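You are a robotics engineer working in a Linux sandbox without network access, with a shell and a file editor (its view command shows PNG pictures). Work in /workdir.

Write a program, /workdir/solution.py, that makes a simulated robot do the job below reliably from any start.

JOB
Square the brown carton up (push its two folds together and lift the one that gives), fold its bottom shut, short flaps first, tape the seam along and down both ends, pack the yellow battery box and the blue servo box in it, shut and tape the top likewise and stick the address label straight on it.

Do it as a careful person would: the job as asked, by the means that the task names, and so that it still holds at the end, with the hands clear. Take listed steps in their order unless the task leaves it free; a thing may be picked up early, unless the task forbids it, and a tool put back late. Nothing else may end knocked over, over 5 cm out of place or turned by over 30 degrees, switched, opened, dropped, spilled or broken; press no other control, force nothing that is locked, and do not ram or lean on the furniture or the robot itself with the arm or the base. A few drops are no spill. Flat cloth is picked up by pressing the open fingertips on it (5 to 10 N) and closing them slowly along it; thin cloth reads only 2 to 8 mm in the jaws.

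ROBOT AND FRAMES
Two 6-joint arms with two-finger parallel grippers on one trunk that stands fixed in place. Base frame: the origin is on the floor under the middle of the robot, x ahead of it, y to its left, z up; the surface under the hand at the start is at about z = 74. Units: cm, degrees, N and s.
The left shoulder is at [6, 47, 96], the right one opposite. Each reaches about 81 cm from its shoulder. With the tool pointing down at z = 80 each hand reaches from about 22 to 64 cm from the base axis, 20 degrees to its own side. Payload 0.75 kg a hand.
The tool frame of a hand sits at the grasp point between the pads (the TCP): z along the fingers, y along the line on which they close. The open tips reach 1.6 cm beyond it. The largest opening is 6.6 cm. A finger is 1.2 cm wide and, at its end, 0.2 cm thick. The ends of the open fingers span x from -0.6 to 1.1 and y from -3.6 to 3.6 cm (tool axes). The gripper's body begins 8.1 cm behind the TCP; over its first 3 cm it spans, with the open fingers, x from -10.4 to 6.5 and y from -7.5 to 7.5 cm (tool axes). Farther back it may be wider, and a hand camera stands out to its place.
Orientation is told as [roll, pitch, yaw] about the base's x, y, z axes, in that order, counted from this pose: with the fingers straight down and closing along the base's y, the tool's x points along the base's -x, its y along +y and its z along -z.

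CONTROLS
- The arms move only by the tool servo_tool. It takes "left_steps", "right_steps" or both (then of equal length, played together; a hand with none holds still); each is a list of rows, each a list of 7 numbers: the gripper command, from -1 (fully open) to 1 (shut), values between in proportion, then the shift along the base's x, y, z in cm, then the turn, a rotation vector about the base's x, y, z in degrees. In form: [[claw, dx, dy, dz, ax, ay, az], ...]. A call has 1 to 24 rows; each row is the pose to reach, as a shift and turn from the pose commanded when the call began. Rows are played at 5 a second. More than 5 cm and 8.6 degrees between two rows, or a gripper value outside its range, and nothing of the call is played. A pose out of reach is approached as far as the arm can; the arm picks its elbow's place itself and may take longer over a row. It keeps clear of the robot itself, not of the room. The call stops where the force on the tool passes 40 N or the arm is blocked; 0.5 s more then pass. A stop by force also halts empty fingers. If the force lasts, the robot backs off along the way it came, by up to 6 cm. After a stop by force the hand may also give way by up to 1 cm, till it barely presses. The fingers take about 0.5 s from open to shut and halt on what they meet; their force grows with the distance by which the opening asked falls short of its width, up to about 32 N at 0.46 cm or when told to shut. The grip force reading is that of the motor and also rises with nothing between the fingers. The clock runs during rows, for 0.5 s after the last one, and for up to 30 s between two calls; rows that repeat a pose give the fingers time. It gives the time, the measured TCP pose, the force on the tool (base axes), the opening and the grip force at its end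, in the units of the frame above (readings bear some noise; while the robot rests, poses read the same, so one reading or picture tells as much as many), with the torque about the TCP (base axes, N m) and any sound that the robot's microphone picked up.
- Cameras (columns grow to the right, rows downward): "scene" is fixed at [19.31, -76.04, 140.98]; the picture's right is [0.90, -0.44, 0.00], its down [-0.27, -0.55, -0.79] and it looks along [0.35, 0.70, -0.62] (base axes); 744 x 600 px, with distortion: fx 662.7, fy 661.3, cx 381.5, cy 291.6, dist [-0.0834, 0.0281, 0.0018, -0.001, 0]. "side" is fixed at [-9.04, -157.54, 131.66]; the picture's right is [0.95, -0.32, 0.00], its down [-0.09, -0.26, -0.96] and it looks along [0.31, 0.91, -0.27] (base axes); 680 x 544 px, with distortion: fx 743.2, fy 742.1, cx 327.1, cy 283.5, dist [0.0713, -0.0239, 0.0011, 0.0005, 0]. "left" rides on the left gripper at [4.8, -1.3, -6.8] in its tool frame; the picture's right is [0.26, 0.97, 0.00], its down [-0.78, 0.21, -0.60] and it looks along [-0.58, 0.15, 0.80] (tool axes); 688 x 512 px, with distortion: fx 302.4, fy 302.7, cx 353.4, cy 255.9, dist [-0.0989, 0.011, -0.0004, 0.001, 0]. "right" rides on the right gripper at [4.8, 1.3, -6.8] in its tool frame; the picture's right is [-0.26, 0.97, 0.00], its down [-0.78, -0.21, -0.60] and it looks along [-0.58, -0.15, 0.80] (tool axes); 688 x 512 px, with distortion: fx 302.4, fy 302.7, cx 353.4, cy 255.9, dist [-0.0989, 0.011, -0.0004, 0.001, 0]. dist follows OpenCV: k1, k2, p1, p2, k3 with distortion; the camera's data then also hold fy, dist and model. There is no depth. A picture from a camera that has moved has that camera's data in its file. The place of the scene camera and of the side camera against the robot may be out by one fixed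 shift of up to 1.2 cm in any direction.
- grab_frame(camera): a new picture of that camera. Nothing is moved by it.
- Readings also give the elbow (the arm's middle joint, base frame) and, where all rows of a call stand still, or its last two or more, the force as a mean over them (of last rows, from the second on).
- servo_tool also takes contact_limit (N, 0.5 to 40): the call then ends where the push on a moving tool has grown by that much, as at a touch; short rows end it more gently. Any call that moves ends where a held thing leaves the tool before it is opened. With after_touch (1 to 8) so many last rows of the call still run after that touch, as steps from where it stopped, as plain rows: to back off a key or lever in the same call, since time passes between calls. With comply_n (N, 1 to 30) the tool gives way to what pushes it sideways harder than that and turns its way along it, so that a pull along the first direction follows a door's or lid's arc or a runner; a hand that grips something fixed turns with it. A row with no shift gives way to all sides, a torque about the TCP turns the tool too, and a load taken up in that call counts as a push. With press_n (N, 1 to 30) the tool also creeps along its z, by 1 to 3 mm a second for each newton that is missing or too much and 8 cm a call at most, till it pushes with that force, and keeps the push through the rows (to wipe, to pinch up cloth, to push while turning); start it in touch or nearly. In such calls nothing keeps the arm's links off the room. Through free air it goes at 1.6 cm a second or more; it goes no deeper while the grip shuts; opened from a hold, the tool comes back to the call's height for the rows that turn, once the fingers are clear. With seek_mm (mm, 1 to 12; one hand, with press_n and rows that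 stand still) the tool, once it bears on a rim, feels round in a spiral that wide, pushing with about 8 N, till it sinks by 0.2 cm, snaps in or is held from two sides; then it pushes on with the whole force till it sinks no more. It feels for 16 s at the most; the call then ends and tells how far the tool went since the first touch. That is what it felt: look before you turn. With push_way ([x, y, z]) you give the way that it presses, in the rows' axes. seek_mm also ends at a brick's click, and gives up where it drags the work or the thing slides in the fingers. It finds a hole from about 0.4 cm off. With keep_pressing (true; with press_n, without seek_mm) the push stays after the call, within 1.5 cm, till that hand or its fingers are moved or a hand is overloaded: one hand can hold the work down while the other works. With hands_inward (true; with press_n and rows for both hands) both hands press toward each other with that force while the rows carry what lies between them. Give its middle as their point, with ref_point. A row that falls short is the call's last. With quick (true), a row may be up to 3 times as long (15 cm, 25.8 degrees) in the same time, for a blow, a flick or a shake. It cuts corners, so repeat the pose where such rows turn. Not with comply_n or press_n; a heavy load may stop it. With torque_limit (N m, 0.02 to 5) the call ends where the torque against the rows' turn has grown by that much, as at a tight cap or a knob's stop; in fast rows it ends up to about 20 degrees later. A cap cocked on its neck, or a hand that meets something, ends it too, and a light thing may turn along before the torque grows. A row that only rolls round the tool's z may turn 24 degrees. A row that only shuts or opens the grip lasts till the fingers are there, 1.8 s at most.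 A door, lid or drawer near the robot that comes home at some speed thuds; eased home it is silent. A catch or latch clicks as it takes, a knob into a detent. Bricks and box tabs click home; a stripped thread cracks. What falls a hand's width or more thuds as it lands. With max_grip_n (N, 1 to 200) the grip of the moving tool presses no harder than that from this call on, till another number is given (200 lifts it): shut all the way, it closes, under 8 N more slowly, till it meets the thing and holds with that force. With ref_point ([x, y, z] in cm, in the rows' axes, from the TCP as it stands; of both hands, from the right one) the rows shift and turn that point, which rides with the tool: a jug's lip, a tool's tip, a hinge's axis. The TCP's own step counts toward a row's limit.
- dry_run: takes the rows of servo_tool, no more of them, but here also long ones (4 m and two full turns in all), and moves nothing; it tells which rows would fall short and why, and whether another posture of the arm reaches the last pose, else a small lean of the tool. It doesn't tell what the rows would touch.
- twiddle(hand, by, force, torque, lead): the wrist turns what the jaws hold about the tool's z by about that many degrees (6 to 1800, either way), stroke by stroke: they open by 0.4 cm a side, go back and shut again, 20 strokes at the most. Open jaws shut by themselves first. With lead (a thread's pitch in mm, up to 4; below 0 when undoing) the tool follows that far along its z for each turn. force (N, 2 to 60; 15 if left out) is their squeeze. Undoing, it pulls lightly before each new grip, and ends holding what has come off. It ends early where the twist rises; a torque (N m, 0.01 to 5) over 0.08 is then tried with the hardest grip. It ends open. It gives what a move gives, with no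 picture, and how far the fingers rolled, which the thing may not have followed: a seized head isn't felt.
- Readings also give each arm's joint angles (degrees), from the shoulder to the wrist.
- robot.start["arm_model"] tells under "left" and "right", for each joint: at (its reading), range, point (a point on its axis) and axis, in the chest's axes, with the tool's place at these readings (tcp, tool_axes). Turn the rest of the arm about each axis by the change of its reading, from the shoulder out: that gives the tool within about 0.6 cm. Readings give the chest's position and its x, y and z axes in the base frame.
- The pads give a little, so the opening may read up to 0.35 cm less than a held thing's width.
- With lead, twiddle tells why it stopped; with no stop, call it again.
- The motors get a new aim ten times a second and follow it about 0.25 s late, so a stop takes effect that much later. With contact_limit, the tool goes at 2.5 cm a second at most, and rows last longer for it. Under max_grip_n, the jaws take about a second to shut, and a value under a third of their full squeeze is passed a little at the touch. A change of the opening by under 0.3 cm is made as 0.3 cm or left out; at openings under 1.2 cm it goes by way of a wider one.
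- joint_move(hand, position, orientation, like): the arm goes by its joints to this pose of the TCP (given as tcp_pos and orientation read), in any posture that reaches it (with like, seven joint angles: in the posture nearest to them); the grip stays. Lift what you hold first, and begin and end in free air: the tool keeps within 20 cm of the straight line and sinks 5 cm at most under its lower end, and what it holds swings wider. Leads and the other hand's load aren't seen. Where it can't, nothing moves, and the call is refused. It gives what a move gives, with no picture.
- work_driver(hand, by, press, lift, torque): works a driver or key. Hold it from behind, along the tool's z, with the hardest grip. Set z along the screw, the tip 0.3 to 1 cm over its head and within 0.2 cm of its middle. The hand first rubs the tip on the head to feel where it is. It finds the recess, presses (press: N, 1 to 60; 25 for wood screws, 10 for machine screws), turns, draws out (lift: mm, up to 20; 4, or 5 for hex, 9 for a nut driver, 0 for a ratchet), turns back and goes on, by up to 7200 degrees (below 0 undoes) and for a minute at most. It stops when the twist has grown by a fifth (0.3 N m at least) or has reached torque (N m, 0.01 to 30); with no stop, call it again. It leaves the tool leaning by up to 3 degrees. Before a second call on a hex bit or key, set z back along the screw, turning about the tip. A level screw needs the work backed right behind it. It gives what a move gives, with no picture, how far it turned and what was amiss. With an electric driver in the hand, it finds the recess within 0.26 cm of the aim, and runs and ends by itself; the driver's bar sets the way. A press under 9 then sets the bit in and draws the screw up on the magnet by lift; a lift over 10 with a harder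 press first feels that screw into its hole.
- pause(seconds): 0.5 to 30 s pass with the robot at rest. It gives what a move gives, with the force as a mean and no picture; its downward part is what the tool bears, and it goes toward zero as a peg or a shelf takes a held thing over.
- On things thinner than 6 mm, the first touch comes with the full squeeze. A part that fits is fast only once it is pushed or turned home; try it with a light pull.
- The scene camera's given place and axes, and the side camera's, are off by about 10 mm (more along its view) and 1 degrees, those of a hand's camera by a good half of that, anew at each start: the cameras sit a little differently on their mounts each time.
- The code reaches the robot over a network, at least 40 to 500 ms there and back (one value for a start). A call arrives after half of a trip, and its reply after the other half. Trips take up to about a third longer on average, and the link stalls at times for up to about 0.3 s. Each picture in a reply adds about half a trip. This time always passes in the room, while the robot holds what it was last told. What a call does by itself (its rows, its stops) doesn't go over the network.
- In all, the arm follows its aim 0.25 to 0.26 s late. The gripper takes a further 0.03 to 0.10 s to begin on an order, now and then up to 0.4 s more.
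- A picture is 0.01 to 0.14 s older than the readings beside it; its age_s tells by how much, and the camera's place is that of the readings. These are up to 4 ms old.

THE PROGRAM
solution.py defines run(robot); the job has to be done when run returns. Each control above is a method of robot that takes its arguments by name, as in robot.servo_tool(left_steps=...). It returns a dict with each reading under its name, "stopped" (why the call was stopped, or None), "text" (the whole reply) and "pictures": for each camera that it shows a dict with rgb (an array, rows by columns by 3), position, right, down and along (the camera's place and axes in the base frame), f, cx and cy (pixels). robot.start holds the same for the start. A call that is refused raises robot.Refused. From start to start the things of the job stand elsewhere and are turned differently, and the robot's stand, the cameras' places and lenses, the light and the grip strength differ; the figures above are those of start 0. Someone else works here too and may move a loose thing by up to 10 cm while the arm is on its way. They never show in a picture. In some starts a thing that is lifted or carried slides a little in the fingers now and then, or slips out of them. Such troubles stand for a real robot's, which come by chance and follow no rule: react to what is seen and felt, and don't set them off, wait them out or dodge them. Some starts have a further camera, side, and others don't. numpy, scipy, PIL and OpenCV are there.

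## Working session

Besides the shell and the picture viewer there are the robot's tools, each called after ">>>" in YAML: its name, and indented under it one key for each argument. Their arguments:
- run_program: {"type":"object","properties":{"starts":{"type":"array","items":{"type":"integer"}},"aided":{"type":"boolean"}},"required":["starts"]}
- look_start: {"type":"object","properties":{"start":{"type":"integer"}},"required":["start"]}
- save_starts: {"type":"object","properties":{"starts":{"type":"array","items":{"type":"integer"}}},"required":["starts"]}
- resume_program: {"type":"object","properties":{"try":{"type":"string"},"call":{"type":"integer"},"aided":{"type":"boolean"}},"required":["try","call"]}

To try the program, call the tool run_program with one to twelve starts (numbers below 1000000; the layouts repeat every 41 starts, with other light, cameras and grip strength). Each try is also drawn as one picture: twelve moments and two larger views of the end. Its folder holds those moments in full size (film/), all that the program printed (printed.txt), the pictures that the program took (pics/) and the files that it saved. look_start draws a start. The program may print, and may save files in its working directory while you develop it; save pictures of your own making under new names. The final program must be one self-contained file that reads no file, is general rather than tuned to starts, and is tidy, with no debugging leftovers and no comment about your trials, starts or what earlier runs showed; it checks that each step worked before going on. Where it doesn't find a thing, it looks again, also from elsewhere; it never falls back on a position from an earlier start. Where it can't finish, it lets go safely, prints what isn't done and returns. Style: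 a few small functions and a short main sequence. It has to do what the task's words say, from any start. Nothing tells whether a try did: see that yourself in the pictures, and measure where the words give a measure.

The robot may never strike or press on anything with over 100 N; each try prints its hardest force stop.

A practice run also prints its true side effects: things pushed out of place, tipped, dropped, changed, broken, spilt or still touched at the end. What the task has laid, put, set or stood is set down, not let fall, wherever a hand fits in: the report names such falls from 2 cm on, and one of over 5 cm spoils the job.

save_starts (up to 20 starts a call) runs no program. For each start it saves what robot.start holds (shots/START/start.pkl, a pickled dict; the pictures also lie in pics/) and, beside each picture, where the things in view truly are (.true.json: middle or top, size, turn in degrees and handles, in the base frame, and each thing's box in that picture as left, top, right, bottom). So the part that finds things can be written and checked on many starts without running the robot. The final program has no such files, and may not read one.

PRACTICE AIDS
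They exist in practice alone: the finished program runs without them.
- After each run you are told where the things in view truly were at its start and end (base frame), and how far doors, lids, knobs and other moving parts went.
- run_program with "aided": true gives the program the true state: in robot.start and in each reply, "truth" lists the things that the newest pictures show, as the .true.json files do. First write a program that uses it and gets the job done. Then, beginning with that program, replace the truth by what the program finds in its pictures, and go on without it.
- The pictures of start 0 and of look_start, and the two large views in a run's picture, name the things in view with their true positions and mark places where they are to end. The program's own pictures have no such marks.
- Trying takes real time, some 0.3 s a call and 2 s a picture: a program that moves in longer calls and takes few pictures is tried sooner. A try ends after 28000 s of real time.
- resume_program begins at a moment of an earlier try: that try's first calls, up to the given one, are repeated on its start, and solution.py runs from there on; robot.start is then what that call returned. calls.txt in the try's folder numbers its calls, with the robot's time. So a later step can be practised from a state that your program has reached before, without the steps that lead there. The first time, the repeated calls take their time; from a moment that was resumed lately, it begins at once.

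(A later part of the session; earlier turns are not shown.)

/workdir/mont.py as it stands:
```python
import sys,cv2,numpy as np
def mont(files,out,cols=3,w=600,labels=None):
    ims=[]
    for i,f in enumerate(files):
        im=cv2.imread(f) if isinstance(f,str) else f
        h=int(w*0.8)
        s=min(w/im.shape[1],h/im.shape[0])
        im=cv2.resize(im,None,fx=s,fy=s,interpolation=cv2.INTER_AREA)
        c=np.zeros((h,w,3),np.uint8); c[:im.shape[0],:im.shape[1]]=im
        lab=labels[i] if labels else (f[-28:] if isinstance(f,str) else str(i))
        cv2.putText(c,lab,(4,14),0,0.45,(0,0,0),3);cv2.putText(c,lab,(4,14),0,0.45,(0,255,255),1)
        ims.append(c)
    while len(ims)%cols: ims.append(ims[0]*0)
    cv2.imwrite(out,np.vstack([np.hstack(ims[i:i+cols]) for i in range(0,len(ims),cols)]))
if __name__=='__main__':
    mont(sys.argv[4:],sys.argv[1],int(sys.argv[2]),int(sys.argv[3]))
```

```bash
cd /workdir; python3 s.py 118
```

```text
### 118_start139 END
  s9 MOVED? blue [ 35.   -47.92 265.  ] [ 35.54 -51.14  95.51]
  s9 the blue box does not lie ready <- pack_box pick_box plan_packing [662]
  s11 a move was cut short (stopped in row 18 (right hand): the held thing left the tool; the commanded pose is now  <- check [848]
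  s11 MOVED? gun [ 45.29 -63.2   -0.88] [ 47.85 -67.56  -6.2 ]
  s11 no tape comes off along the seam <- shut_and_tape run_tape [901]
   drags 2 prises 1 pushes 1 creases 4 snaps 3 standing 0.77 seat 0.91 confirm 0.70 hang 0.93 tape 6.5/6.5 8.0/5.7 stuck [-0.59  0.22] -0.5 1.68
### 118_start205 END
  s2 MOVED? yellow [43.33  9.08 87.56] [37.86  8.9  84.72]
   drags 1 prises 1 pushes 1 creases 4 snaps 3 standing 0.82 seat 0.89 confirm 0.68 hang 0.93 tape 6.5/6.5 8.0/8.0 stuck [-0.42  0.31] -0.6 1.47
### 118_start207 END
   drags 1 prises 1 pushes 1 creases 4 snaps 2 standing 0.78 seat 1.03 confirm 0.59 hang 0.87 tape 6.2/6.2 8.0/8.0 stuck [-0.84  0.04] -0.4 1.27
### 118_start208 GAVE UP
  s3 a move was cut short (out of reach) <- prise_open reach check [201]
  s3 a move was cut short (out of reach) <- prise_open reach check [260]
  s3 a move was cut short (out of reach) <- prise_open reach check [338]
   drags 2 prises 0 pushes 0 creases 0 snaps 0   confirm 0.74  tape
### 118_start209 GAVE UP
  s3 a move was cut short (out of reach) <- land reach check [199]
  s3 a move was cut short (out of reach) <- land reach check [252]
  s3 a move was cut short (out of reach) <- land reach check [288]
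   drags 2 prises 0 pushes 0 creases 0 snaps 0   confirm 0.54  tape
### 118_start211 END
   drags 1 prises 1 pushes 1 creases 4 snaps 2 standing 0.84 seat 0.96 confirm 0.74 hang 1.04 tape 6.5/6.5 8.0/8.0 stuck [-0.5   0.37] -0.9 1.54
### 118_start212 GAVE UP
  s3 MOVED? carton [ 38.82  -8.08 -60.35] [ 30.97 -34.46 -88.96]
  s3 a move was cut short (stopped in row 16 (right hand): the force on the tool passed its limit at 48 N (the read <- square_up drag_carton check [319]
  s3 the carton thing is not to be seen <- square_up see_lying locate [364]
  s3 the carton thing is not to be seen <- square_up see_lying locate [408]
   drags 1 prises 1 pushes 0 creases 0 snaps 0   confirm 0.61  tape
### 118_start214 END
   drags 1 prises 1 pushes 1 creases 4 snaps 3 standing 0.81 seat 0.99 confirm 0.66 hang 1.03 tape 4.2/6.7 8.0/8.0 stuck [-0.52  0.31] -0.5 1.75
### 118_start215 END
  s2 the blue box is not in the fingers <- park_boxes park_box pick_box [95]
  s2 MOVED? blue [30.43  1.92 32.78] [28.05 11.58 30.62]
   drags 1 prises 1 pushes 1 creases 4 snaps 2 standing 0.83 seat 0.99 confirm 0.75 hang 1.03 tape 6.5/6.5 8.0/8.0 stuck [-0.45  0.21] -0.1 1.75
### 118_start216 GAVE UP
  s2 a move was cut short (stopped in row 7 (right hand): the held thing left the tool; the commanded pose is now t <- park_box put_box check [98]
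  s2 MOVED? blue [36.71  4.58 79.82] [34.48 -4.79 80.18]
  s3 a move was cut short (out of reach) <- feel reach check [233]
  s3 a move was cut short (out of reach) <- prise_open reach check [310]
  s3 a move was cut short (out of reach) <- prise_open reach check [387]
   drags 3 prises 0 pushes 0 creases 0 snaps 0   confirm 0.73  tape
### 118_start217 END
   drags 1 prises 1 pushes 1 creases 4 snaps 2 standing 0.84 seat 1.02 confirm 0.74 hang 0.88 tape 6.5/6.5 8.0/8.0 stuck [-0.83  0.29] 0.1 1.58
```

```bash
cd /workdir; for s in 208 209 216; do echo "#### $s"; awk '/^== 3/{f=1} f' runs/118_start$s/log.txt | cut -c1-260 | head -42; done
```

```text
#### 208
== 3 squaring the carton up (t=365)
   fits [ 43.42  -8.33 -83.95   2.7    1.24] 0.87 [ 43.41  -8.32 -83.9    2.71   1.5 ] 0.87
[147] seen R(8.2 -11.0 17.6) lag(-0.0 0.1 -0.0) F(-5 5 -2) lw=2 C(43.6 -8.3 74.2) -84 t0
[153] pressed R(11.9 0.3 1.1) lag(0.1 -0.3 -0.9) F(3 -4 16) lw=2 C(43.7 -8.2 74.3) -83 t1
[156] dragged R(10.3 0.3 1.1) lag(-0.3 -0.8 -0.9) F(9 -8 12) lw=2 C(38.9 -8.0 74.2) -60 t0
CKPT s2 call 158 time 411.1
   fits [ 38.5   -7.71 -60.74   2.25   0.65] 0.91 [ 38.5   -7.71 -60.76   2.31   0.69] 0.90
[166] seen R(7.0 -9.5 18.8) lag(-0.1 -0.0 -0.2) F(-2 8 0) lw=2 C(38.6 -7.8 74.2) -61 t0
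   hop [ 48.58   8.82 141.97  16.24  -9.93 -79.85] [ 48.5   8.9 141.6  17.4  -9.2 -80.9] time_s: 435.0 left_tcp_pos: [26.89, 42.81, 106.02] left_orientation: [2.2, -0.1,
   confirm [ 0.17 -1.09  0.43] 0.76
    ![185]  right hand out of reach, approached as far as the arm can: row 1 (row 1: the arm would meet the robot's body; short by 0.5 cm and 0.0 degrees)
   landed right 0.91 aim 0.5 F 1.8 2.1
[190] at edge L(3.1 -2.0 1.1) lag(-1.1 -0.0 -2.1) F(-7 1 13) R(13.2 -9.8 3.0) lag(-0.1 -0.1 -0.1) F(-1 -4 4) lw=2 C(39.2 -8.5 74.2) -60 t0
[192] flap 15 L(3.1 -2.0 1.1) lag(-1.1 -0.0 -2.1) F(-5 -0 14) R(13.4 -9.0 5.2) lag(-0.3 0.0 0.1) F(0 -1 -7) lw=2 C(39.2 -8.6 74.2) -60 t0
[194] flap 30 L(3.1 -2.0 1.0) lag(-1.1 -0.0 -2.1) F(-5 0 13) R(13.3 -8.3 6.9) lag(-0.2 0.1 0.1) F(-1 -1 -7) lw=2 C(39.2 -8.6 74.2) -60 t0
[196] flap 45 L(3.1 -1.9 1.0) lag(-1.1 -0.1 -2.1) F(-4 0 14) R(13.3 -7.2 8.4) lag(-0.2 0.1 0.0) F(-0 -2 -6) lw=2 C(39.2 -8.6 74.2) -60 t0
[198] flap 55 L(3.1 -1.9 1.0) lag(-1.1 -0.1 -2.1) F(-4 0 13) R(13.2 -6.3 9.1) lag(-0.1 0.1 0.1) F(0 -1 -6) lw=2 C(39.2 -8.6 74.2) -60 t0
[200] flap off L(3.1 -1.9 1.0) lag(-1.1 -0.1 -2.1) F(-4 1 13) R(13.4 -12.9 4.8) lag(-0.2 0.1 0.0) F(-1 5 -8) lw=2 C(39.2 -8.6 74.2) -60 t0
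    ![201]  right hand out of reach, approached as far as the arm can: row 3 (row 3: the arm would meet the robot's body; short by 0.4 cm and 0.0 degrees)
a move was cut short (out of reach)
FAILED at ['1227 square_up', '1159 prise_open', '341 reach', '310 check']
[201]  L(3.1 -1.9 1.0) lag(-1.1 -0.1 -2.1) F(-2 -1 13) R(14.2 -13.0 4.0) lag(0.0 0.0 0.0) F(-2 2 5) lw=2 C(39.2 -8.6 74.2) -60 t0
   hop [ 42.1   -1.07 138.61   3.24  12.37 -89.46] [ 42.2   0.7 139.5   2.5  11.5 -88.4] time_s: 494.8 left_tcp_pos: [37.46, -7.28, 97.94] left_orientation: [-42.9, 0.8,
   fits [ 38.74  -6.7  -61.59   2.91   2.28] 0.85 [ 38.72  -6.68 -61.58   2.51   1.28] 0.85
[224] seen R(6.9 -9.5 18.5) lag(-0.1 0.0 0.0) F(-2 8 -1) lw=2 C(38.9 -6.7 74.2) -61 t0
   hop [ 50.78   9.8  140.3   20.19  -9.62 -81.48] [ 50.7   9.8 140.1  21.4  -9.1 -82.6] time_s: 532.2 left_tcp_pos: [26.78, 42.71, 106.23] left_orientation: [2.6, 0.8, 
   confirm [ 0.05 -0.96  0.41] 0.74
    ![244]  right hand out of reach, approached as far as the arm can: row 1 (row 1: the arm would meet the robot's body; short by 0.6 cm and 1.0 degrees)
   landed right 1.05 aim 0.5 F -7.9 -2.2
[249] at edge L(2.9 -2.0 1.0) lag(-0.9 0.0 -2.0) F(-8 -1 14) R(12.9 -10.1 2.7) lag(0.0 0.2 0.3) F(0 -6 3) lw=2 C(39.3 -7.6 74.2) -61 t0
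[251] flap 15 L(2.9 -2.0 1.0) lag(-0.9 0.0 -2.0) F(-7 -1 15) R(13.0 -9.2 5.1) lag(-0.0 0.2 0.3) F(-0 -2 -6) lw=2 C(39.3 -7.6 74.2) -61 t0
[253] flap 30 L(2.9 -2.0 1.0) lag(-0.9 0.0 -2.0) F(-6 -0 16) R(13.0 -8.6 6.7) lag(-0.1 0.3 0.4) F(0 -1 -7) lw=2 C(39.3 -7.6 74.2) -61 t0
[255] flap 45 L(3.0 -2.0 1.0) lag(-1.0 0.0 -2.0) F(-6 -0 15) R(13.0 -7.5 8.2) lag(-0.1 0.3 0.4) F(0 -2 -8) lw=2 C(39.4 -7.6 74.2) -61 t0
[257] flap 55 L(3.0 -2.0 1.1) lag(-1.0 0.0 -2.0) F(-5 1 13) R(12.9 -6.6 8.9) lag(-0.0 0.3 0.4) F(-1 -2 -7) lw=2 C(39.4 -7.6 74.2) -61 t0
[259] flap off L(3.0 -2.0 1.1) lag(-1.0 0.0 -2.0) F(-4 0 15) R(13.0 -13.2 4.5) lag(-0.0 0.3 0.4) F(-1 3 -7) lw=2 C(39.4 -7.6 74.2) -61 t0
    ![260]  right hand out of reach, approached as far as the arm can: row 1 (row 1: the arm would meet the robot's body; short by 0.4 cm and 0.0 degrees)
a move was cut short (out of reach)
FAILED at ['1227 square_up', '1159 prise_open', '341 reach', '310 check']
[260]  L(3.0 -2.0 1.1) lag(-1.0 0.0 -2.0) F(-4 0 14) R(13.2 -13.1 4.7) lag(0.0 0.0 0.0) F(-2 2 2) lw=2 C(39.4 -7.6 74.2) -61 t0
   hop [ 47.4   -2.97 138.72   6.74  13.48 -88.24] [ 47.6  -1.1 139.5   6.   12.9 -87.1] time_s: 592.6 left_tcp_pos: [37.3, -6.0, 97.97] left_orientation: [-42.6, 1.3, 1
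   fits [ 38.97  -5.26 -64.13   2.56   2.31] 0.88 [ 38.98  -5.26 -64.16   2.5    2.05] 0.88
[281] seen R(6.8 -9.8 18.5) lag(-0.0 0.3 0.0) F(-3 7 -1) lw=2 C(39.1 -5.3 74.2) -64 t0
#### 209
== 3 squaring the carton up (t=402)
   fits [  44.51   -8.55 -113.44    3.2     3.28] 0.70 [  44.52   -8.55 -113.44    3.19    3.37] 0.70
[167] seen R(7.1 -9.5 18.3) lag(0.0 0.0 0.2) F(7 -1 -1) lw=2 lsr=7 C(44.7 -8.7 74.2) -112 t0
[171] pressed R(11.8 -0.0 1.1) lag(0.2 0.0 -0.9) F(9 -2 19) lw=2 lsr=7 C(44.9 -8.5 74.3) -112 t1
[174] dragged R(8.9 4.0 1.1) lag(0.3 -0.5 -0.9) F(11 -1 11) lw=2 lsr=7 C(38.3 -7.2 74.3) -60 t1
CKPT s2 call 176 time 435.8
   fits [ 37.87  -6.92 -61.12   2.76  -0.74] 0.76 [ 37.87  -6.93 -61.1    2.76  -0.91] 0.74
[184] seen R(7.4 -9.5 18.9) lag(-0.2 -0.0 -0.3) F(-1 8 0) lw=2 lsr=7 C(38.1 -7.1 74.2) -60 t0
   hop [ 50.9    7.88 141.88  18.58  -9.14 -73.  ] [ 50.7   8.  141.6  18.9  -8.7 -73.2] time_s: 458.5 left_tcp_pos: [27.32, 42.39, 106.15] left_orientation: [2.1, -1.1,
   confirm [ 0.12 -0.82  0.63] 0.63
    ![199]  right hand out of reach, approached as far as the arm can: row 5 (row 5: the arm would meet the robot's body; short by 0.5 cm and 0.0 degrees)
a move was cut short (out of reach)
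FAILED at ['1227 square_up', '1158 prise_open', '1111 lift_flap', '369 feel', '359 land', '341 reach', '310 check']
[199]  L(2.7 -1.9 0.9) lag(-0.7 -0.1 -1.7) F(-10 -0 13) R(12.7 -11.0 3.9) lag(0.0 0.0 0.0) F(2 -2 4) lw=2 lsr=7 C(38.4 -7.6 74.2) -60 t0
   hop [ 49.    -1.97 137.33   3.58  13.72 -85.51] [ 49.2  -0.2 137.9   3.   13.7 -84.9] time_s: 497.2 left_tcp_pos: [36.65, -6.3, 98.17] left_orientation: [-42.7, -5.2,
   fits [ 38.13  -5.75 -62.26   2.53  -0.24] 0.77 [ 38.14  -5.76 -62.28   2.54  -0.71] 0.76
[220] seen R(7.0 -9.7 18.6) lag(-0.2 0.2 -0.0) F(-2 6 -2) lw=2 lsr=7 C(38.2 -6.0 74.2) -61 t0
[224] pressed R(12.0 0.4 1.1) lag(0.0 -0.4 -0.9) F(3 -10 12) lw=2 lsr=7 C(38.4 -5.8 74.3) -61 t1
[227] dragged R(14.4 -0.0 1.2) lag(-0.4 -0.7 -1.0) F(5 -7 11) btf=-1 lw=2 lsr=7 C(39.0 -8.0 74.3) -60 t1
CKPT s2 call 229 time 546.8
   fits [ 38.83  -7.82 -60.91   3.7    0.71] 0.74 [ 38.83  -7.82 -60.93   3.62   0.65] 0.74
[237] seen R(7.5 -9.3 19.0) lag(-0.3 -0.2 -0.5) F(-1 7 -0) btf=-1 lw=2 lsr=7 C(38.9 -7.9 74.2) -60 t0
   hop [ 48.02   8.09 143.35  15.13 -11.77 -75.39] [ 47.8   8.2 143.2  14.7 -11.5 -75.1] time_s: 569.9 left_tcp_pos: [26.8, 42.35, 105.96] left_orientation: [1.7, -0.1, 
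   confirm [-0.07 -0.44  0.46] 0.54
    ![252]  right hand out of reach, approached as far as the arm can: row 6 (row 6: the arm would meet the robot's body; short by 0.6 cm and 0.0 degrees)
a move was cut short (out of reach)
FAILED at ['1227 square_up', '1158 prise_open', '1111 lift_flap', '369 feel', '359 land', '341 reach', '310 check']
[252]  L(2.7 -2.1 0.9) lag(-0.7 0.1 -1.7) F(-12 -1 13) R(12.5 -10.9 3.3) lag(0.0 0.0 0.0) F(-0 -3 5) btf=-1 lw=2 lsr=7 C(39.2 -8.4 74.2) -60 t0
   hop [ 46.17  -0.88 136.89   1.74  13.15 -86.13] [ 46.4   0.9 137.5   1.1  13.1 -85.4] time_s: 609.1 left_tcp_pos: [37.28, -7.4, 98.28] left_orientation: [-42.5, -5.3,
   fits [ 39.28  -6.64 -62.3    3.52   1.26] 0.78 [ 39.27  -6.63 -62.31   3.5    0.65] 0.78
[273] seen R(7.0 -9.6 18.8) lag(-0.2 0.1 -0.0) F(-2 8 0) btf=-1 lw=2 lsr=7 C(39.4 -6.7 74.2) -61 t0
   hop [ 51.86   9.77 140.35  18.08 -10.1  -79.51] [ 51.6   9.8 140.1  18.8  -9.5 -80.3] time_s: 645.5 left_tcp_pos: [27.2, 42.45, 105.54] left_orientation: [1.9, -0.2, 
   confirm [-0.08 -0.66  0.83] 0.54
    ![288]  right hand out of reach, approached as far as the arm can: row 6 (row 6: the arm would meet the robot's body; short by 0.4 cm and 0.0 degrees)
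a move was cut short (out of reach)
FAILED at ['1227 square_up', '1158 prise_open', '1111 lift_flap', '369 feel', '359 land', '341 reach', '310 check']
[288]  L(2.7 -2.0 1.0) lag(-0.7 0.0 -1.8) F(-12 -2 14) R(12.8 -10.9 3.1) lag(0.0 0.0 0.0) F(0 -4 4) btf=-1 lw=2 lsr=7 C(39.6 -7.3 74.2) -61 t0
   hop [ 48.3    0.75 135.12   3.57  13.11 -85.18] [ 48.4   2.5 136.    4.   12.7 -85.7] time_s: 683.7 left_tcp_pos: [37.99, -6.11, 98.21] left_orientation: [-42.9, -5.2
GAVE UP
#### 216
== 3 squaring the carton up (t=414)
   fits [ 37.86 -12.38 -93.93   3.53   4.12] 0.88 [ 37.87 -12.37 -93.93   3.4    3.55] 0.88
[192] seen R(6.4 -9.4 18.9) lag(0.3 -0.1 -0.5) F(2 -1 -3) lw=2 C(37.9 -12.5 74.2) -93 t0
[198] pressed R(12.1 -0.0 1.2) lag(-0.1 0.0 -1.0) F(9 -9 23) lw=2 C(37.9 -12.4 74.2) -93 t0
[201] dragged R(6.0 7.2 1.2) lag(-0.4 -0.7 -1.0) F(9 -4 14) lw=2 C(38.7 -8.1 74.2) -61 t0
CKPT s2 call 203 time 446.6
   fits [ 38.54  -7.9  -62.03   2.67   2.44] 0.85 [ 38.54  -7.9  -62.03   2.58   2.1 ] 0.84
[211] seen R(7.4 -9.6 18.9) lag(-0.2 0.1 -0.2) F(-1 8 -0) lw=2 C(38.5 -8.0 74.2) -61 t0
   hop [ 48.69   8.01 141.23  21.62  -9.07 -70.84] [ 48.7   8.1 140.9  22.   -8.5 -71.6] time_s: 468.5 left_tcp_pos: [26.89, 43.33, 106.13] left_orientation: [5.0, 0.6, 
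   confirm [ 0.18 -1.2  -0.97] 0.73
   landed right -0.05 aim -0.38 F 4.3 17.9
    ![233]  right hand out of reach, approached as far as the arm can: row 1 (row 1: the arm would meet the robot's body; short by 0.4 cm and 0.0 degrees)
a move was cut short (out of reach)
FAILED at ['1227 square_up', '1158 prise_open', '1111 lift_flap', '370 feel', '341 reach', '310 check']
[233]  L(2.9 -2.0 0.9) lag(-0.9 0.0 -1.9) F(-9 -1 15) R(12.8 -11.5 1.5) lag(0.0 0.0 0.0) F(-0 4 -5) lw=2 C(38.8 -8.8 74.2) -61 t0
   hop [ 46.71  -0.04 137.76   6.24  11.22 -82.25] [ 46.8   1.7 138.4   6.8  10.9 -83. ] time_s: 509.6 left_tcp_pos: [37.01, -6.84, 97.86] left_orientation: [-40.4, -5.4
   fits [ 38.6   -6.01 -64.66   1.58  -3.04] 0.93 [ 38.62  -6.02 -64.71   1.64  -2.55] 0.94
[254] seen R(7.3 -9.4 18.7) lag(-0.1 -0.1 -0.1) F(-1 7 -1) lw=2 C(38.8 -6.1 74.2) -64 t0
[258] pressed R(11.8 0.2 1.2) lag(0.2 -0.2 -1.0) F(2 -3 21) lw=2 C(38.9 -6.0 74.2) -64 t0
[261] dragged R(13.9 0.1 1.2) lag(-0.4 -0.5 -1.0) F(6 -9 14) lw=2 C(39.1 -8.1 74.2) -60 t0
CKPT s2 call 263 time 557.3
   fits [ 38.8   -7.77 -61.44   3.01   3.14] 0.85 [ 38.63  -7.8  -61.16   2.    -1.02] 0.85
[271] seen R(7.4 -9.7 18.8) lag(-0.1 0.2 -0.4) F(-1 7 -0) lw=2 C(38.7 -7.9 74.2) -60 t0
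   hop [ 47.98   8.39 142.4   20.02 -11.73 -73.73] [ 47.9   8.4 142.   20.1 -10.7 -73.9] time_s: 579.0 left_tcp_pos: [26.72, 43.3, 106.1] left_orientation: [4.4, 0.7, -4
   confirm [ 0.11 -0.87 -0.47] 0.74
   landed right -0.05 aim -0.38 F 1.9 20.6
[299] at edge L(3.0 -1.8 0.9) lag(-1.0 -0.2 -2.1) F(-7 -0 14) R(12.8 -9.7 1.9) lag(-0.0 -0.2 0.0) F(0 -4 4) lw=2 C(39.2 -8.6 74.2) -60 t0
[301] flap 15 L(3.0 -1.8 0.9) lag(-1.0 -0.2 -2.1) F(-4 0 13) R(13.0 -9.4 3.7) lag(-0.3 0.3 0.6) F(0 -1 -13) bbf=-14 lw=2 C(39.2 -8.6 74.2) -60 t0
[303] flap 30 L(3.0 -1.7 0.9) lag(-1.0 -0.3 -2.1) F(-4 2 11) R(13.0 -8.8 5.3) lag(-0.3 0.5 0.7) F(1 -2 -12) bbf=-27 lw=2 C(39.1 -8.7 74.2) -60 t0
[305] flap 45 L(3.1 -1.6 0.9) lag(-1.1 -0.4 -2.2) F(-4 1 12) R(13.2 -7.8 6.5) lag(-0.4 0.5 1.0) F(3 -4 -11) bbf=-39 lw=2 C(39.4 -8.6 74.2) -59 t0
[307] flap 55 L(3.1 -1.5 0.9) lag(-1.1 -0.5 -2.1) F(-3 2 13) R(13.2 -6.9 7.4) lag(-0.4 0.5 0.9) F(2 -4 -10) bbf=-49 lw=2 C(39.4 -8.5 74.2) -59 t0
[309] flap off L(3.1 -1.5 0.9) lag(-1.1 -0.5 -2.1) F(-3 2 12) R(12.8 -12.9 3.7) lag(-0.1 -0.1 0.1) F(-1 5 -7) bbf=-20 lw=2 C(39.4 -8.5 74.2) -59 t0
    ![310]  right hand out of reach, approached as far as the arm can: row 4 (row 4: the arm would meet the robot's body; short by 0.6 cm and 0.0 degrees)
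a move was cut short (out of reach)
FAILED at ['1227 square_up', '1159 prise_open', '341 reach', '310 check']
[310]  L(3.1 -1.5 0.9) lag(-1.1 -0.5 -2.1) F(-4 1 12) R(14.1 -13.1 2.9) lag(0.0 0.0 0.0) F(-2 3 4) bbf=-20 lw=2 C(39.4 -8.5 74.2) -59 t0
   hop [ 42.54  -0.44 137.08   3.26  13.46 -83.9 ] [ 42.5   1.3 137.9   4.6  12.9 -85.5] time_s: 636.8 left_tcp_pos: [37.92, -6.73, 97.7] left_orientation: [-40.6, -5.9,
   fits [ 38.6   -5.64 -60.52   3.2  -17.87] 0.91 [ 38.59  -5.61 -60.46   3.01 -17.87] 0.91
[331] seen R(6.8 -9.5 18.4) lag(0.0 0.0 0.0) F(-2 8 -1) bbf=-20 lw=2 C(38.5 -5.8 74.2) -59 t0
[336] pressed R(12.0 0.2 1.2) lag(-0.0 -0.2 -1.0) F(4 -12 20) bbf=-20 lw=2 C(38.6 -5.6 74.2) -59 t0
[339] dragged R(14.4 -0.7 1.2) lag(-0.7 -0.8 -1.0) F(6 -9 15) bbf=-20 lw=2 C(39.4 -8.0 74.2) -62 t0
CKPT s2 call 341 time 685.0
```

```bash
cd /workdir; for s in 212; do echo "#### $s"; awk '/^== 3/{f=1} f' runs/118_start$s/log.txt | cut -c1-260 | head -52; done
```

```text
#### 212
== 3 squaring the carton up (t=405)
   fits [ 37.64  -9.94 -94.94   3.31   3.31] 0.87 [ 37.64  -9.94 -94.9    3.37   2.7 ] 0.86
[167] seen R(6.8 -9.4 18.2) lag(-0.2 -0.1 0.2) F(6 -2 -1) lw=2 C(37.8 -10.1 74.2) -95 t0
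[172] pressed R(11.9 0.1 1.2) lag(0.1 -0.1 -1.0) F(7 -4 29) lw=2 C(37.9 -10.0 74.3) -95 t1
[175] dragged R(8.0 7.8 1.2) lag(-0.2 -0.7 -1.0) F(12 -6 17) lw=2 C(39.0 -8.3 74.3) -60 t1
CKPT s2 call 177 time 439.0
   fits [ 38.82  -8.07 -60.34   3.51   2.12] 0.84 [ 38.82  -8.08 -60.35   3.69   2.3 ] 0.84
[185] seen R(7.8 -9.7 18.9) lag(-0.2 0.0 -0.4) F(0 7 -0) lw=2 C(38.9 -8.1 74.2) -60 t0
   hop [ 44.19   6.83 143.76  20.48 -11.9  -64.92] [ 44.1   7.  143.3  21.6 -11.  -65.8] time_s: 461.4 left_tcp_pos: [26.99, 42.34, 106.14] left_orientation: [1.4, 0.8, 
   confirm [ 0.21 -0.65  1.06] 0.61
   landed right 0.17 aim -0.16 F 2.6 22.1
[210] at edge L(2.9 -1.9 1.1) lag(-0.9 -0.1 -1.8) F(-5 -0 12) R(12.9 -9.6 2.1) lag(-0.1 0.1 0.1) F(2 -10 7) lw=2 C(39.5 -8.7 74.2) -59 t0
[212] flap 15 L(3.0 -1.7 1.1) lag(-1.0 -0.3 -1.8) F(-4 1 11) R(13.0 -9.0 3.8) lag(-0.2 0.4 0.8) F(1 -4 -12) bbf=-14 lw=2 C(39.6 -8.7 74.2) -58 t0
[214] flap 30 L(3.0 -1.7 1.1) lag(-1.0 -0.3 -1.8) F(-4 1 10) R(13.0 -8.4 5.4) lag(-0.2 0.5 0.8) F(1 -5 -13) bbf=-28 lw=2 C(39.6 -8.7 74.2) -58 t0
[216] flap 45 L(3.0 -1.6 1.1) lag(-1.0 -0.4 -1.7) F(-2 2 11) R(13.1 -7.4 6.8) lag(-0.3 0.6 0.9) F(1 -5 -10) bbf=-41 lw=2 C(39.7 -8.7 74.2) -58 t0
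[218] flap 55 L(3.0 -1.5 1.1) lag(-1.0 -0.5 -1.8) F(-2 1 11) R(13.1 -6.4 7.6) lag(-0.3 0.6 0.9) F(2 -5 -11) bbf=-50 lw=2 C(39.8 -8.6 74.2) -58 t0
[220] flap off L(3.0 -1.5 1.1) lag(-1.0 -0.5 -1.8) F(-3 1 11) R(13.0 -12.4 4.1) lag(-0.1 -0.1 0.0) F(-0 5 -8) bbf=-23 lw=2 C(39.8 -8.6 74.2) -57 t0
[225] pinned L(3.0 -1.5 1.1) lag(-1.0 -0.5 -1.8) F(-3 2 11) R(15.8 -8.4 0.6) lag(0.0 -0.4 -0.6) F(0 -11 16) bbf=-24 lw=2 C(39.7 -8.6 74.2) -57 t0
   landed left -0.13 aim -0.82 F 3.3 13.7
[239] ready L(-8.2 -4.5 2.6) lag(-0.1 -0.1 -0.0) F(1 1 0) R(15.8 -8.2 0.5) lag(0.1 -0.7 -0.5) F(2 -4 10) bbf=-24 lw=2 C(39.7 -8.5 74.5) -57 t2
[241] under L(-6.4 -4.5 2.7) lag(0.5 -0.0 0.6) F(-14 -0 3) R(15.9 -8.2 0.5) lag(-0.1 -0.7 -0.5) F(1 -3 8) bbf=-23 lw=4 C(39.9 -8.6 74.8) -57 t4
[243] lifted L(-2.8 -4.4 12.8) lag(0.3 -0.1 0.4) F(-15 -0 2) R(16.1 -8.2 0.5) lag(-0.3 -0.7 -0.5) F(3 -2 9) bbf=-23 lw=34 rbf=2 C(40.9 -10.2 79.9) -56 t34
[245] lowered L(-9.9 -4.3 3.4) lag(-0.0 -0.3 0.1) F(8 1 -5) R(16.1 -8.2 0.5) lag(-0.3 -0.7 -0.5) F(3 -4 12) bbf=-23 lw=7 C(40.2 -8.8 75.5) -57 t7
[249] out L(-10.0 -4.1 3.5) lag(0.1 -0.5 0.0) F(6 0 -4) R(15.9 -13.5 2.8) lag(0.1 -0.1 0.0) F(1 4 -6) bbf=-31 ftf=1 lw=9 rbf=-1 C(35.0 -11.5 75.0) -58 t4
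   hop [ 34.64   3.52 135.97   0.32  10.86 -84.68] [ 34.7   5.  136.8  -0.3  10.1 -84.1] time_s: 553.1 left_tcp_pos: [29.53, -0.25, 96.2] left_orientation: [-41.8, 1.3, 
CKPT s2 call 254 time 557.9
   fits [  40.24   -8.38  -44.1    -4.24 -136.35] 0.30 [ 41.22  -9.59 -45.01  -1.68 -19.8 ] 0.28
[264] seen R(6.9 -9.8 19.7) lag(-0.1 0.1 -0.0) F(-1 5 -1) bbf=-43 ftf=3 ltf=-1 lw=24 rbf=-9 C(43.4 -6.8 85.5) -132 t67
   fits [  45.84  -14.08  -44.36  -10.87 -102.71] 0.17 [ 44.99 -13.69 -45.99   1.73   5.  ] 0.29 [ 40.94  -9.46 -43.53   4.18 -46.28] 0.22 [  41.15   -9.15  -43.61   -5.63 -132.56] 0.32 [  33.44  -13.35 -117.87   40.71  -18.54] 0.20 [ 38.95   1.41 -35.16 104.3
[264] seen R(6.9 -9.8 19.7) lag(-0.1 0.1 -0.0) F(-1 5 -1) bbf=-43 ftf=3 ltf=-1 lw=24 rbf=-9 C(43.4 -6.8 85.5) -132 t67
   carton [ 42.16 -17.76 -88.43] [ 42.15 -17.4  -87.41] 0.34495754530651407
   carton [ 46.63 -19.79 -93.18] [ 45.62 -19.49 -89.16] 0.3254236992381205
   carton [ 37.59   6.23 -88.79] [ 40.09   6.65 -89.93] 0.5836804472555327
   carton [ 52.67 -39.16 -94.38] [ 52.73 -38.75 -93.59] 0.27996281378086735
   carton [ 40.48   6.78 -90.  ] [ 40.59   6.87 -90.12] 0.5792129002287362
   carton [  45.07  -29.14 -137.33] [  44.51  -29.51 -137.83] 0.49309685122593905
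   carton [ 37.46   7.04 -89.73] [ 37.39   7.11 -90.67] 0.5668823662707243
   carton [  41.7   -37.6  -108.03] [  41.91  -37.69 -109.12] 0.4826566772480428
   carton [ 29.45 -34.45 -88.53] [ 30.97 -34.46 -88.96] 0.6493759277474862
MOVED? carton [ 38.82  -8.08 -60.35] [ 30.97 -34.46 -88.96]
   seen carton [ 30.97 -34.46 -88.96] err [-18.35  17.61] 57.0 z 88.5
[318] pressed bbf=-30 fbf=-1 ftf=1 ltf=-1 lw=6 rbf=-5 rtf=1 C(49.1 -45.0 77.9) -118 t11
    ![319] stopped in row 16 (right hand): the force on the tool passed its limit at 48 N (the readin
a move was cut short (stopped in row 16 (right hand): the force on the tool passed its limit at 48 N (the readings are from after the stop); the commanded pose is now the measured one)
FAILED at ['1229 square_up', '1096 drag_carton', '310 check']
[319]  bbf=-28 fbf=-1 ftf=1 ltf=-1 lw=7 rbf=-5 rtf=1 C(49.2 -44.9 77.5) -119 t12
   fits [ 30.46 -33.53 -89.14  -1.46 -14.  ] 0.38 [ 33.39 -34.33 -90.58  -8.77 -66.58] 0.34
[334] seen bbf=-28 fbf=-1 ftf=1 ltf=-1 lw=7 rbf=-5 rtf=1 C(49.2 -44.9 77.5) -119 t12
   fits [ 37.96 -26.2  -90.46  -2.03  -0.51] 0.50 [ 37.95 -21.59 -90.88   0.69 -55.95] 0.37 [ 37.89 -22.16 -91.21  -0.39 -57.3 ] 0.38 [  30.94  -26.1  -107.97   22.86  -88.54] 0.27 [ 38.82 -15.47 -96.78  14.13 -43.18] 0.38 [ 31.03 -35.76 -89.63  98.95 -42.5 ] 
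[334] seen bbf=-28 fbf=-1 ftf=1 ltf=-1 lw=7 rbf=-5 rtf=1 C(49.2 -44.9 77.5) -119 t12
   carton [ 22.17  -0.18 -90.73] [ 22.39  -0.72 -91.24] 0.5396531372990091
   carton [  41.29    0.68 -117.  ] [  42.04   -0.06 -111.04] 0.2096611914467372
```

```bash
cd /workdir; ls runs/118_start212/pics | awk -F_ '{print}' | grep png | sed -n '1,400p' | tr '\n' ' ' | cut -c1-2500; echo; ls runs/118_start209/*.png; sed -n 195,202p runs/118_start209/calls.txt
```

```text
000_left.png 000_right.png 000_scene.png 000_side.png 012_left.png 018_left.png 022_left.png 027_left.png 032_left.png 038_left.png 043_left.png 055_right.png 059_right.png 064_right.png 069_right.png 074_right.png 078_right.png 083_right.png 093_right.png 097_right.png 109_right.png 115_left.png 124_right.png 143_left.png 148_left.png 175_right.png 180_right.png 198_right.png 203_right.png 208_scene.png 211_scene.png 217_right.png 221_right.png 238_right.png 248_scene.png 250_scene.png 252_scene.png 254_scene.png 256_scene.png 258_scene.png 263_scene.png 277_scene.png 279_scene.png 281_scene.png 283_scene.png 287_scene.png 298_right.png 303_right.png 307_right.png 310_right.png 319_left.png 327_right.png 334_left.png 342_right.png 346_left.png 352_right.png 356_right.png 361_scene.png 363_scene.png 364_side.png 365_left.png 366_right.png 373_right.png 377_right.png 381_right.png 385_right.png 388_right.png 391_right.png 394_right.png 398_right.png 403_left.png 406_left.png 409_left.png 410_scene.png 411_side.png 412_left.png 413_right.png 419_right.png 423_right.png 427_right.png 430_right.png 434_right.png 437_right.png 440_right.png 444_right.png 448_left.png 451_left.png 455_left.png 456_scene.png 457_side.png 458_left.png 459_right.png 

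runs/118_start209/199_fail_scene.png
runs/118_start209/200_fail_side.png
runs/118_start209/201_fail_left.png
runs/118_start209/202_fail_right.png
runs/118_start209/252_fail_scene.png
runs/118_start209/253_fail_side.png
runs/118_start209/254_fail_left.png
runs/118_start209/255_fail_right.png
runs/118_start209/288_fail_scene.png
runs/118_start209/289_fail_side.png
runs/118_start209/290_fail_left.png
runs/118_start209/291_fail_right.png
runs/118_start209/film.png
195 480.2 s servo_tool
196 481.1 s servo_tool
197 482.0 s servo_tool
198 482.2 s grab_frame
199 484.2 s servo_tool
200 484.4 s grab_frame
201 484.6 s grab_frame
202 484.9 s grab_frame
```

```bash
cd /workdir; P=runs/118_start212/pics; python3 mont.py v/a.png 3 620 $P/263_scene.png $P/287_scene.png $P/298_right.png $P/303_right.png runs/118_start209/199_fail_scene.png runs/118_start209/200_fail_side.png
```

```text
(no output)
```

View /workdir/v/a.png

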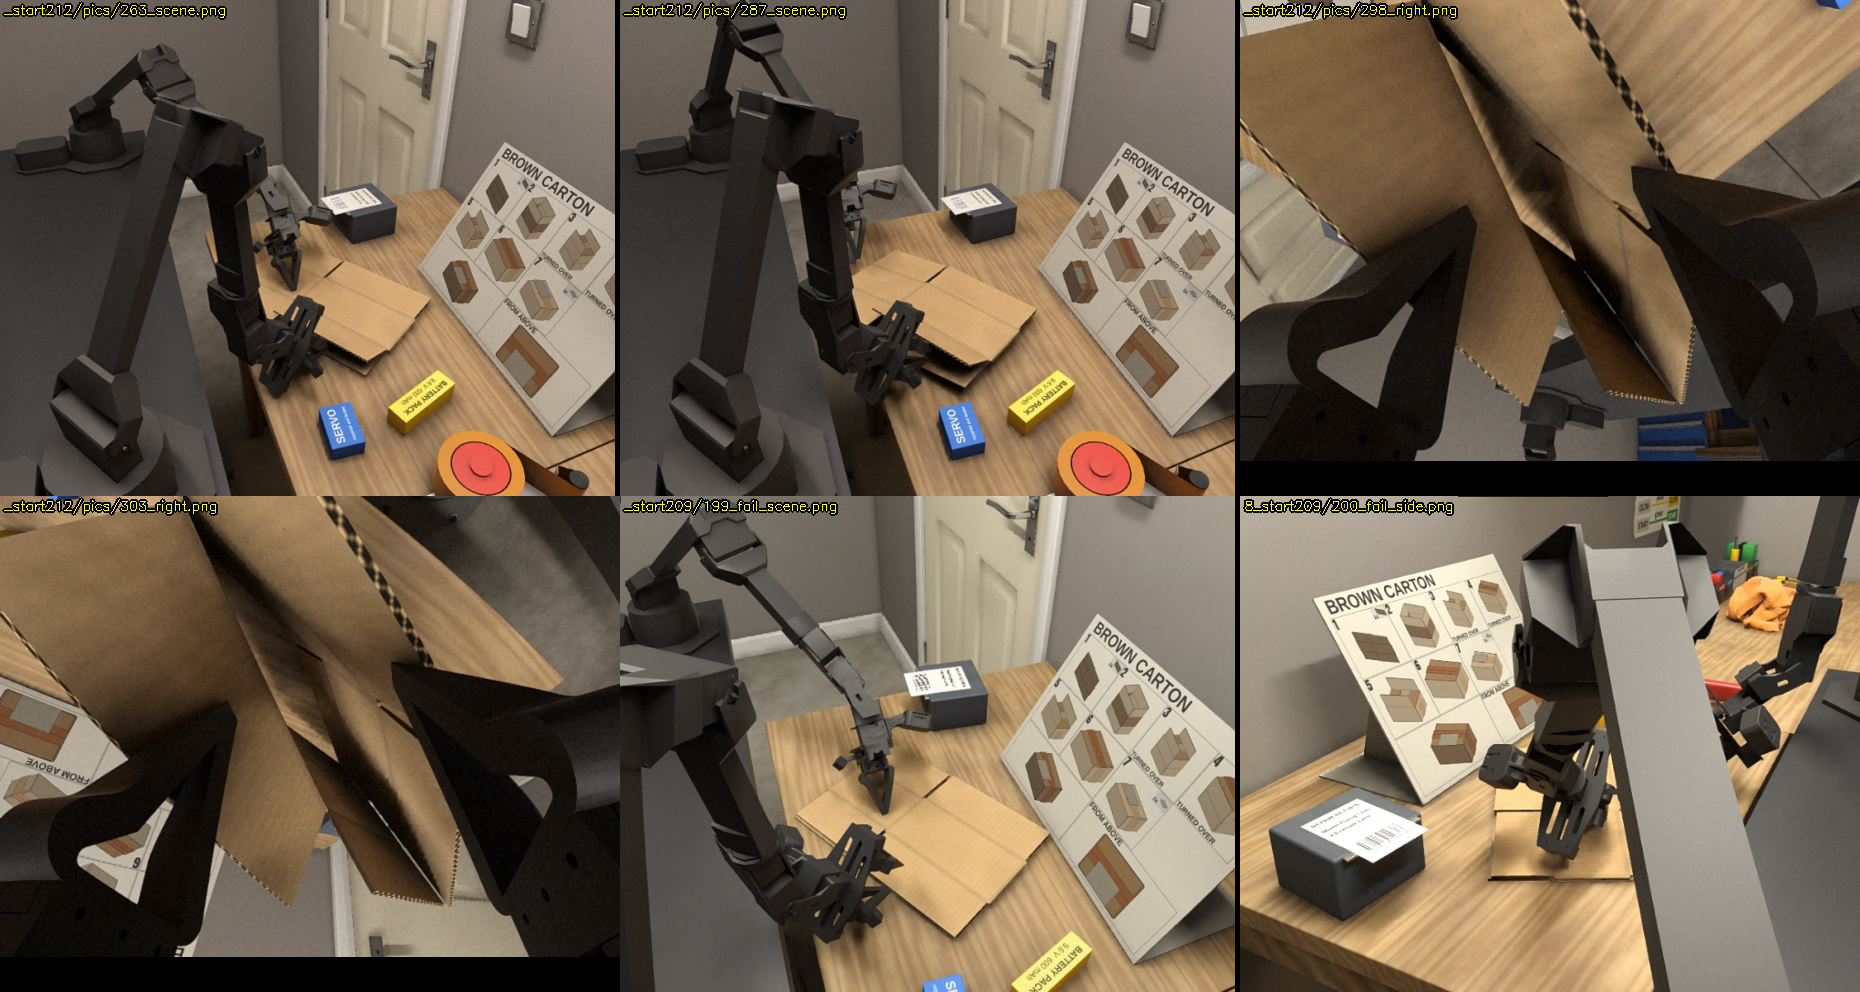

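```bash
cd /workdir; python3 - <<'E'
import cv2, numpy as np
ims=[]
for f in ('runs/118_start212/pics/298_right.png','runs/118_start212/pics/310_right.png'):
    im=cv2.imread(f); im=(255*(im/255.)**0.6).astype(np.uint8); ims.append(cv2.resize(im[100:470,280:660],None,fx=2.4,fy=2.4,interpolation=cv2.INTER_CUBIC))
cv2.imwrite('v/a.png',np.hstack(ims))
E
for d in runs/115_* runs/117_* runs/118_*; do grep -E '\] (pinned|lifted|out) ' $d/log.txt | head -3 | sed -E 's/L\([^)]*\) lag\([^)]*\) F\([^)]*\) R/R/' | awk -v d=${d#runs/} '{ $1=""; printf "%s %s\n", substr(d,1,3) substr(d,10), $0}' | cut -c1-130; done
```

```text
115124  pinned R(16.2 -8.2 0.7) lag(-0.2 -0.3 -0.7) F(1 -11 19) bbf=-23 lw=2 C(40.1 -8.1 74.2) -59 t0
115124  lifted R(16.3 -7.8 0.6) lag(-0.3 -0.6 -0.6) F(2 -1 9) bbf=-21 lw=34 rbf=1 C(41.3 -10.1 79.8) -58 t34
115124  out R(16.2 -14.0 2.9) lag(-0.0 0.1 0.1) F(-0 5 -8) bbf=-21 lw=8 C(40.6 -8.7 74.2) -59 t0
115128  pinned R(15.9 -8.3 0.6) lag(0.0 -0.6 -0.7) F(1 -9 17) bbf=-25 lw=2 C(43.5 -22.1 74.2) -83 t0
115128  lifted R(16.1 -8.2 0.4) lag(-0.2 -0.8 -0.6) F(2 -2 10) bbf=-25 lw=35 rbf=1 C(39.8 -13.6 80.0) -56 t35
115128  out R(16.0 -14.4 2.9) lag(-0.0 -0.0 0.1) F(-1 3 -7) bbf=-25 lw=8 C(39.1 -12.2 75.7) -57 t9
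115131  pinned R(16.1 -8.0 0.6) lag(-0.0 -0.4 -0.6) F(-1 -11 16) bbf=-29 btf=-2 lw=2 C(39.5 -8.6 74.2) -58 t0
115131  lifted R(16.3 -7.6 0.4) lag(-0.2 -0.7 -0.5) F(3 -3 7) bbf=-24 btf=-1 lw=33 rbf=2 C(41.3 -10.8 79.8) -54 t33
115131  out R(16.3 -13.9 2.7) lag(-0.1 0.0 0.3) F(-1 4 -7) bbf=-24 btf=-1 fbf=1 lw=8 C(40.6 -9.4 74.2) -56 t0
115137  pinned R(16.1 -8.6 0.6) lag(0.0 -0.3 -0.6) F(1 -12 18) bbf=-22 lw=2 C(39.6 -8.6 74.2) -57 t0
115137  lifted R(16.4 -8.2 0.4) lag(-0.3 -0.6 -0.4) F(2 -2 9) bbf=-21 lw=35 rbf=1 C(40.7 -10.3 80.0) -55 t35
115137  out R(16.2 -14.4 2.7) lag(0.1 0.1 0.3) F(1 4 -9) bbf=-21 lw=8 C(39.8 -8.9 74.2) -57 t0
115144  pinned R(15.7 -9.0 0.5) lag(0.0 -0.4 -0.7) F(-0 -9 17) bbf=-20 lw=2 C(38.9 -8.1 74.2) -55 t0
115144  lifted R(16.1 -8.7 0.4) lag(-0.4 -0.7 -0.5) F(2 -1 9) bbf=-21 lw=35 rbf=2 C(40.1 -10.3 80.1) -53 t35
115144  out R(15.5 -15.0 2.8) lag(0.1 0.1 0.2) F(1 3 -8) bbf=-21 lw=9 C(39.2 -8.8 74.2) -54 t0
115145  pinned R(15.9 -8.8 0.6) lag(0.0 -0.2 -0.6) F(1 -9 17) bbf=-20 lw=2 lsr=7 C(39.8 -8.9 74.2) -59 t0
115145  lifted R(16.2 -8.6 0.4) lag(-0.2 -0.4 -0.4) F(2 -2 8) bbf=-20 lw=35 lsr=7 rbf=1 C(41.0 -11.1 80.0) -59 t35
115145  out R(16.0 -14.6 2.9) lag(0.0 0.1 0.1) F(0 4 -7) bbf=-20 lw=8 lsr=7 C(40.3 -9.5 74.2) -60 t0
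115146  pinned R(15.9 -8.7 0.5) lag(-0.1 -0.4 -0.6) F(-0 -10 18) bbf=-19 lw=2 C(39.7 -10.9 74.2) -58 t0
115146  lifted R(16.2 -8.5 0.4) lag(-0.3 -0.6 -0.5) F(3 -1 9) bbf=-19 lw=35 rbf=2 C(40.8 -12.9 80.0) -57 t35
115146  out R(15.8 -14.6 2.8) lag(-0.0 0.0 0.2) F(-0 3 -9) bbf=-19 lw=8 C(40.0 -11.4 74.2) -59 t0
115148  pinned R(15.9 -8.9 0.4) lag(0.0 -0.4 -0.7) F(-1 -9 17) bbf=-21 lw=2 C(34.0 -12.9 74.2) -53 t0
115148  lifted R(16.1 -8.7 0.2) lag(-0.1 -0.7 -0.5) F(2 -1 7) bbf=-21 lw=34 rbf=1 C(39.7 -13.7 79.9) -55 t34
115148  out R(16.0 -14.8 2.9) lag(0.0 -0.0 0.1) F(-2 3 -9) bbf=-21 lw=8 C(38.9 -12.3 74.2) -56 t0
115153  pinned R(15.6 -8.4 0.5) lag(0.2 -0.5 -1.0) F(-1 -8 18) bbf=-24 lw=2 C(39.5 -7.9 74.2) -59 t0
115153  lifted R(15.9 -8.2 0.4) lag(-0.2 -0.7 -0.8) F(2 -3 10) bbf=-24 lw=35 rbf=2 C(40.6 -9.8 80.0) -58 t35
115153  out R(15.7 -14.6 3.0) lag(0.0 0.1 -0.0) F(1 3 -6) bbf=-24 lw=8 C(39.9 -8.3 74.2) -60 t0
117139  pinned R(15.8 -8.5 0.5) lag(0.3 -0.2 -0.6) F(-1 -9 20) bbf=-28 lw=2 lsr=7 C(37.4 -18.1 74.2) -56 t0
117139  lifted R(16.2 -8.3 0.3) lag(-0.0 -0.4 -0.4) F(2 -4 11) bbf=-28 lw=35 lsr=7 rbf=2 C(38.7 -19.9 80.0) -55 t35
117139  out R(16.0 -14.3 2.9) lag(0.2 0.1 0.1) F(1 5 -8) bbf=-28 lw=8 lsr=7 rbf=1 C(32.9 -21.4 76.9) -58 t10
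117146  pinned R(16.3 -8.7 0.6) lag(-0.1 -0.3 -0.7) F(1 -11 19) bbf=-24 lw=2 C(39.0 -10.9 74.2) -57 t0
117146  lifted R(16.5 -8.5 0.4) lag(-0.3 -0.6 -0.6) F(3 -2 7) bbf=-23 lw=34 rbf=1 C(40.5 -13.2 79.9) -56 t34
117146  out R(16.3 -14.6 2.8) lag(0.0 0.0 0.2) F(-0 4 -9) bbf=-23 lw=8 C(39.7 -11.7 74.2) -57 t0
118139  pinned R(16.0 -9.5 0.6) lag(0.0 -0.2 -0.4) F(-2 -6 14) bbf=-26 lw=2 lsr=7 C(50.4 -17.6 74.2) -100 t0
118139  lifted R(16.2 -9.4 0.4) lag(-0.2 -0.4 -0.3) F(1 -1 5) bbf=-26 lw=34 lsr=7 C(39.0 -17.4 79.9) -46 t34
118139  out R(15.8 -14.5 2.6) lag(0.2 0.1 0.2) F(1 3 -8) bbf=-26 lw=7 lsr=7 C(38.0 -16.2 75.7) -46 t9
118205  pinned R(16.1 -8.7 0.4) lag(0.1 -0.6 -0.9) F(0 -8 18) bbf=-23 lw=2 C(39.5 -8.8 74.2) -59 t0
118205  lifted R(16.4 -8.5 0.3) lag(-0.3 -0.8 -0.7) F(2 -1 12) bbf=-23 lw=34 rbf=2 C(40.6 -10.9 80.0) -57 t35
118205  out R(16.2 -14.0 2.7) lag(0.0 0.0 0.1) F(-1 2 -8) bbf=-23 lw=7 C(39.8 -9.4 74.2) -59 t0
118207  pinned R(15.5 -8.6 0.7) lag(0.0 -0.3 -0.5) F(-0 -8 14) bbf=-22 lw=2 lsr=7 C(39.4 -7.9 74.2) -59 t0
118207  lifted R(15.6 -8.3 0.6) lag(-0.1 -0.6 -0.4) F(1 -1 6) bbf=-23 lw=34 lsr=7 rbf=1 C(40.7 -10.1 80.0) -58 t35
118207  out R(15.5 -13.4 2.6) lag(-0.1 -0.2 0.2) F(-0 4 -8) bbf=-23 lw=7 lsr=7 C(40.1 -8.4 74.2) -60 t0
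118211  pinned R(15.7 -8.7 0.6) lag(0.1 -0.3 -0.5) F(-1 -7 16) bbf=-24 lw=2 C(39.6 -8.2 74.2) -59 t0
118211  lifted R(16.1 -8.5 0.4) lag(-0.2 -0.6 -0.4) F(1 -2 7) bbf=-24 lw=34 rbf=2 C(40.5 -10.2 79.9) -57 t34
118211  out R(15.8 -13.8 2.6) lag(0.1 0.1 0.2) F(1 4 -7) bbf=-24 lw=6 C(40.0 -8.7 74.2) -59 t0
118212  pinned R(15.8 -8.4 0.6) lag(0.0 -0.4 -0.6) F(0 -11 16) bbf=-24 lw=2 C(39.7 -8.6 74.2) -57 t0
118212  lifted R(16.1 -8.2 0.5) lag(-0.3 -0.7 -0.5) F(3 -2 9) bbf=-23 lw=34 rbf=2 C(40.9 -10.2 79.9) -56 t34
118212  out R(15.9 -13.5 2.8) lag(0.1 -0.1 0.0) F(1 4 -6) bbf=-31 ftf=1 lw=9 rbf=-1 C(35.0 -11.5 75.0) -58 t4
118214  pinned R(16.0 -8.7 0.6) lag(0.0 -0.2 -0.5) F(-0 -9 16) bbf=-22 lw=2 C(39.4 -8.6 74.2) -57 t0
118214  lifted R(16.3 -8.4 0.4) lag(-0.3 -0.5 -0.3) F(2 -1 6) bbf=-22 lw=35 C(40.8 -10.9 80.0) -56 t35
118214  out R(16.1 -13.9 2.6) lag(0.0 0.3 0.2) F(0 3 -8) bbf=-22 lw=7 C(40.2 -9.3 74.2) -59 t0
118215  pinned R(15.9 -8.4 0.6) lag(0.0 -0.7 -0.9) F(1 -7 16) bbf=-24 lw=2 C(39.8 -8.7 74.2) -58 t0
118215  lifted R(16.2 -8.2 0.4) lag(-0.2 -0.9 -0.7) F(1 -1 9) bbf=-25 lw=35 rbf=2 C(40.9 -10.7 80.0) -57 t35
118215  out R(16.0 -13.7 2.5) lag(0.0 -0.1 0.3) F(1 5 -10) bbf=-25 lw=6 C(40.4 -9.1 74.2) -60 t0
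118217  pinned R(15.9 -8.7 0.5) lag(-0.0 -0.4 -0.6) F(1 -12 19) bbf=-23 btf=-2 lw=2 lsr=7 C(39.8 -8.7 74.2) -59 t0
118217  lifted R(16.2 -8.3 0.4) lag(-0.3 -0.7 -0.5) F(2 -2 8) bbf=-22 btf=-1 lw=35 lsr=7 rbf=2 C(40.7 -10.9 80.1) -56 t35
118217  out R(15.9 -13.7 2.7) lag(0.0 -0.1 0.1) F(1 5 -7) bbf=-22 btf=-1 fbf=1 lw=8 lsr=7 C(40.0 -9.2 74.2) -58 t0
```

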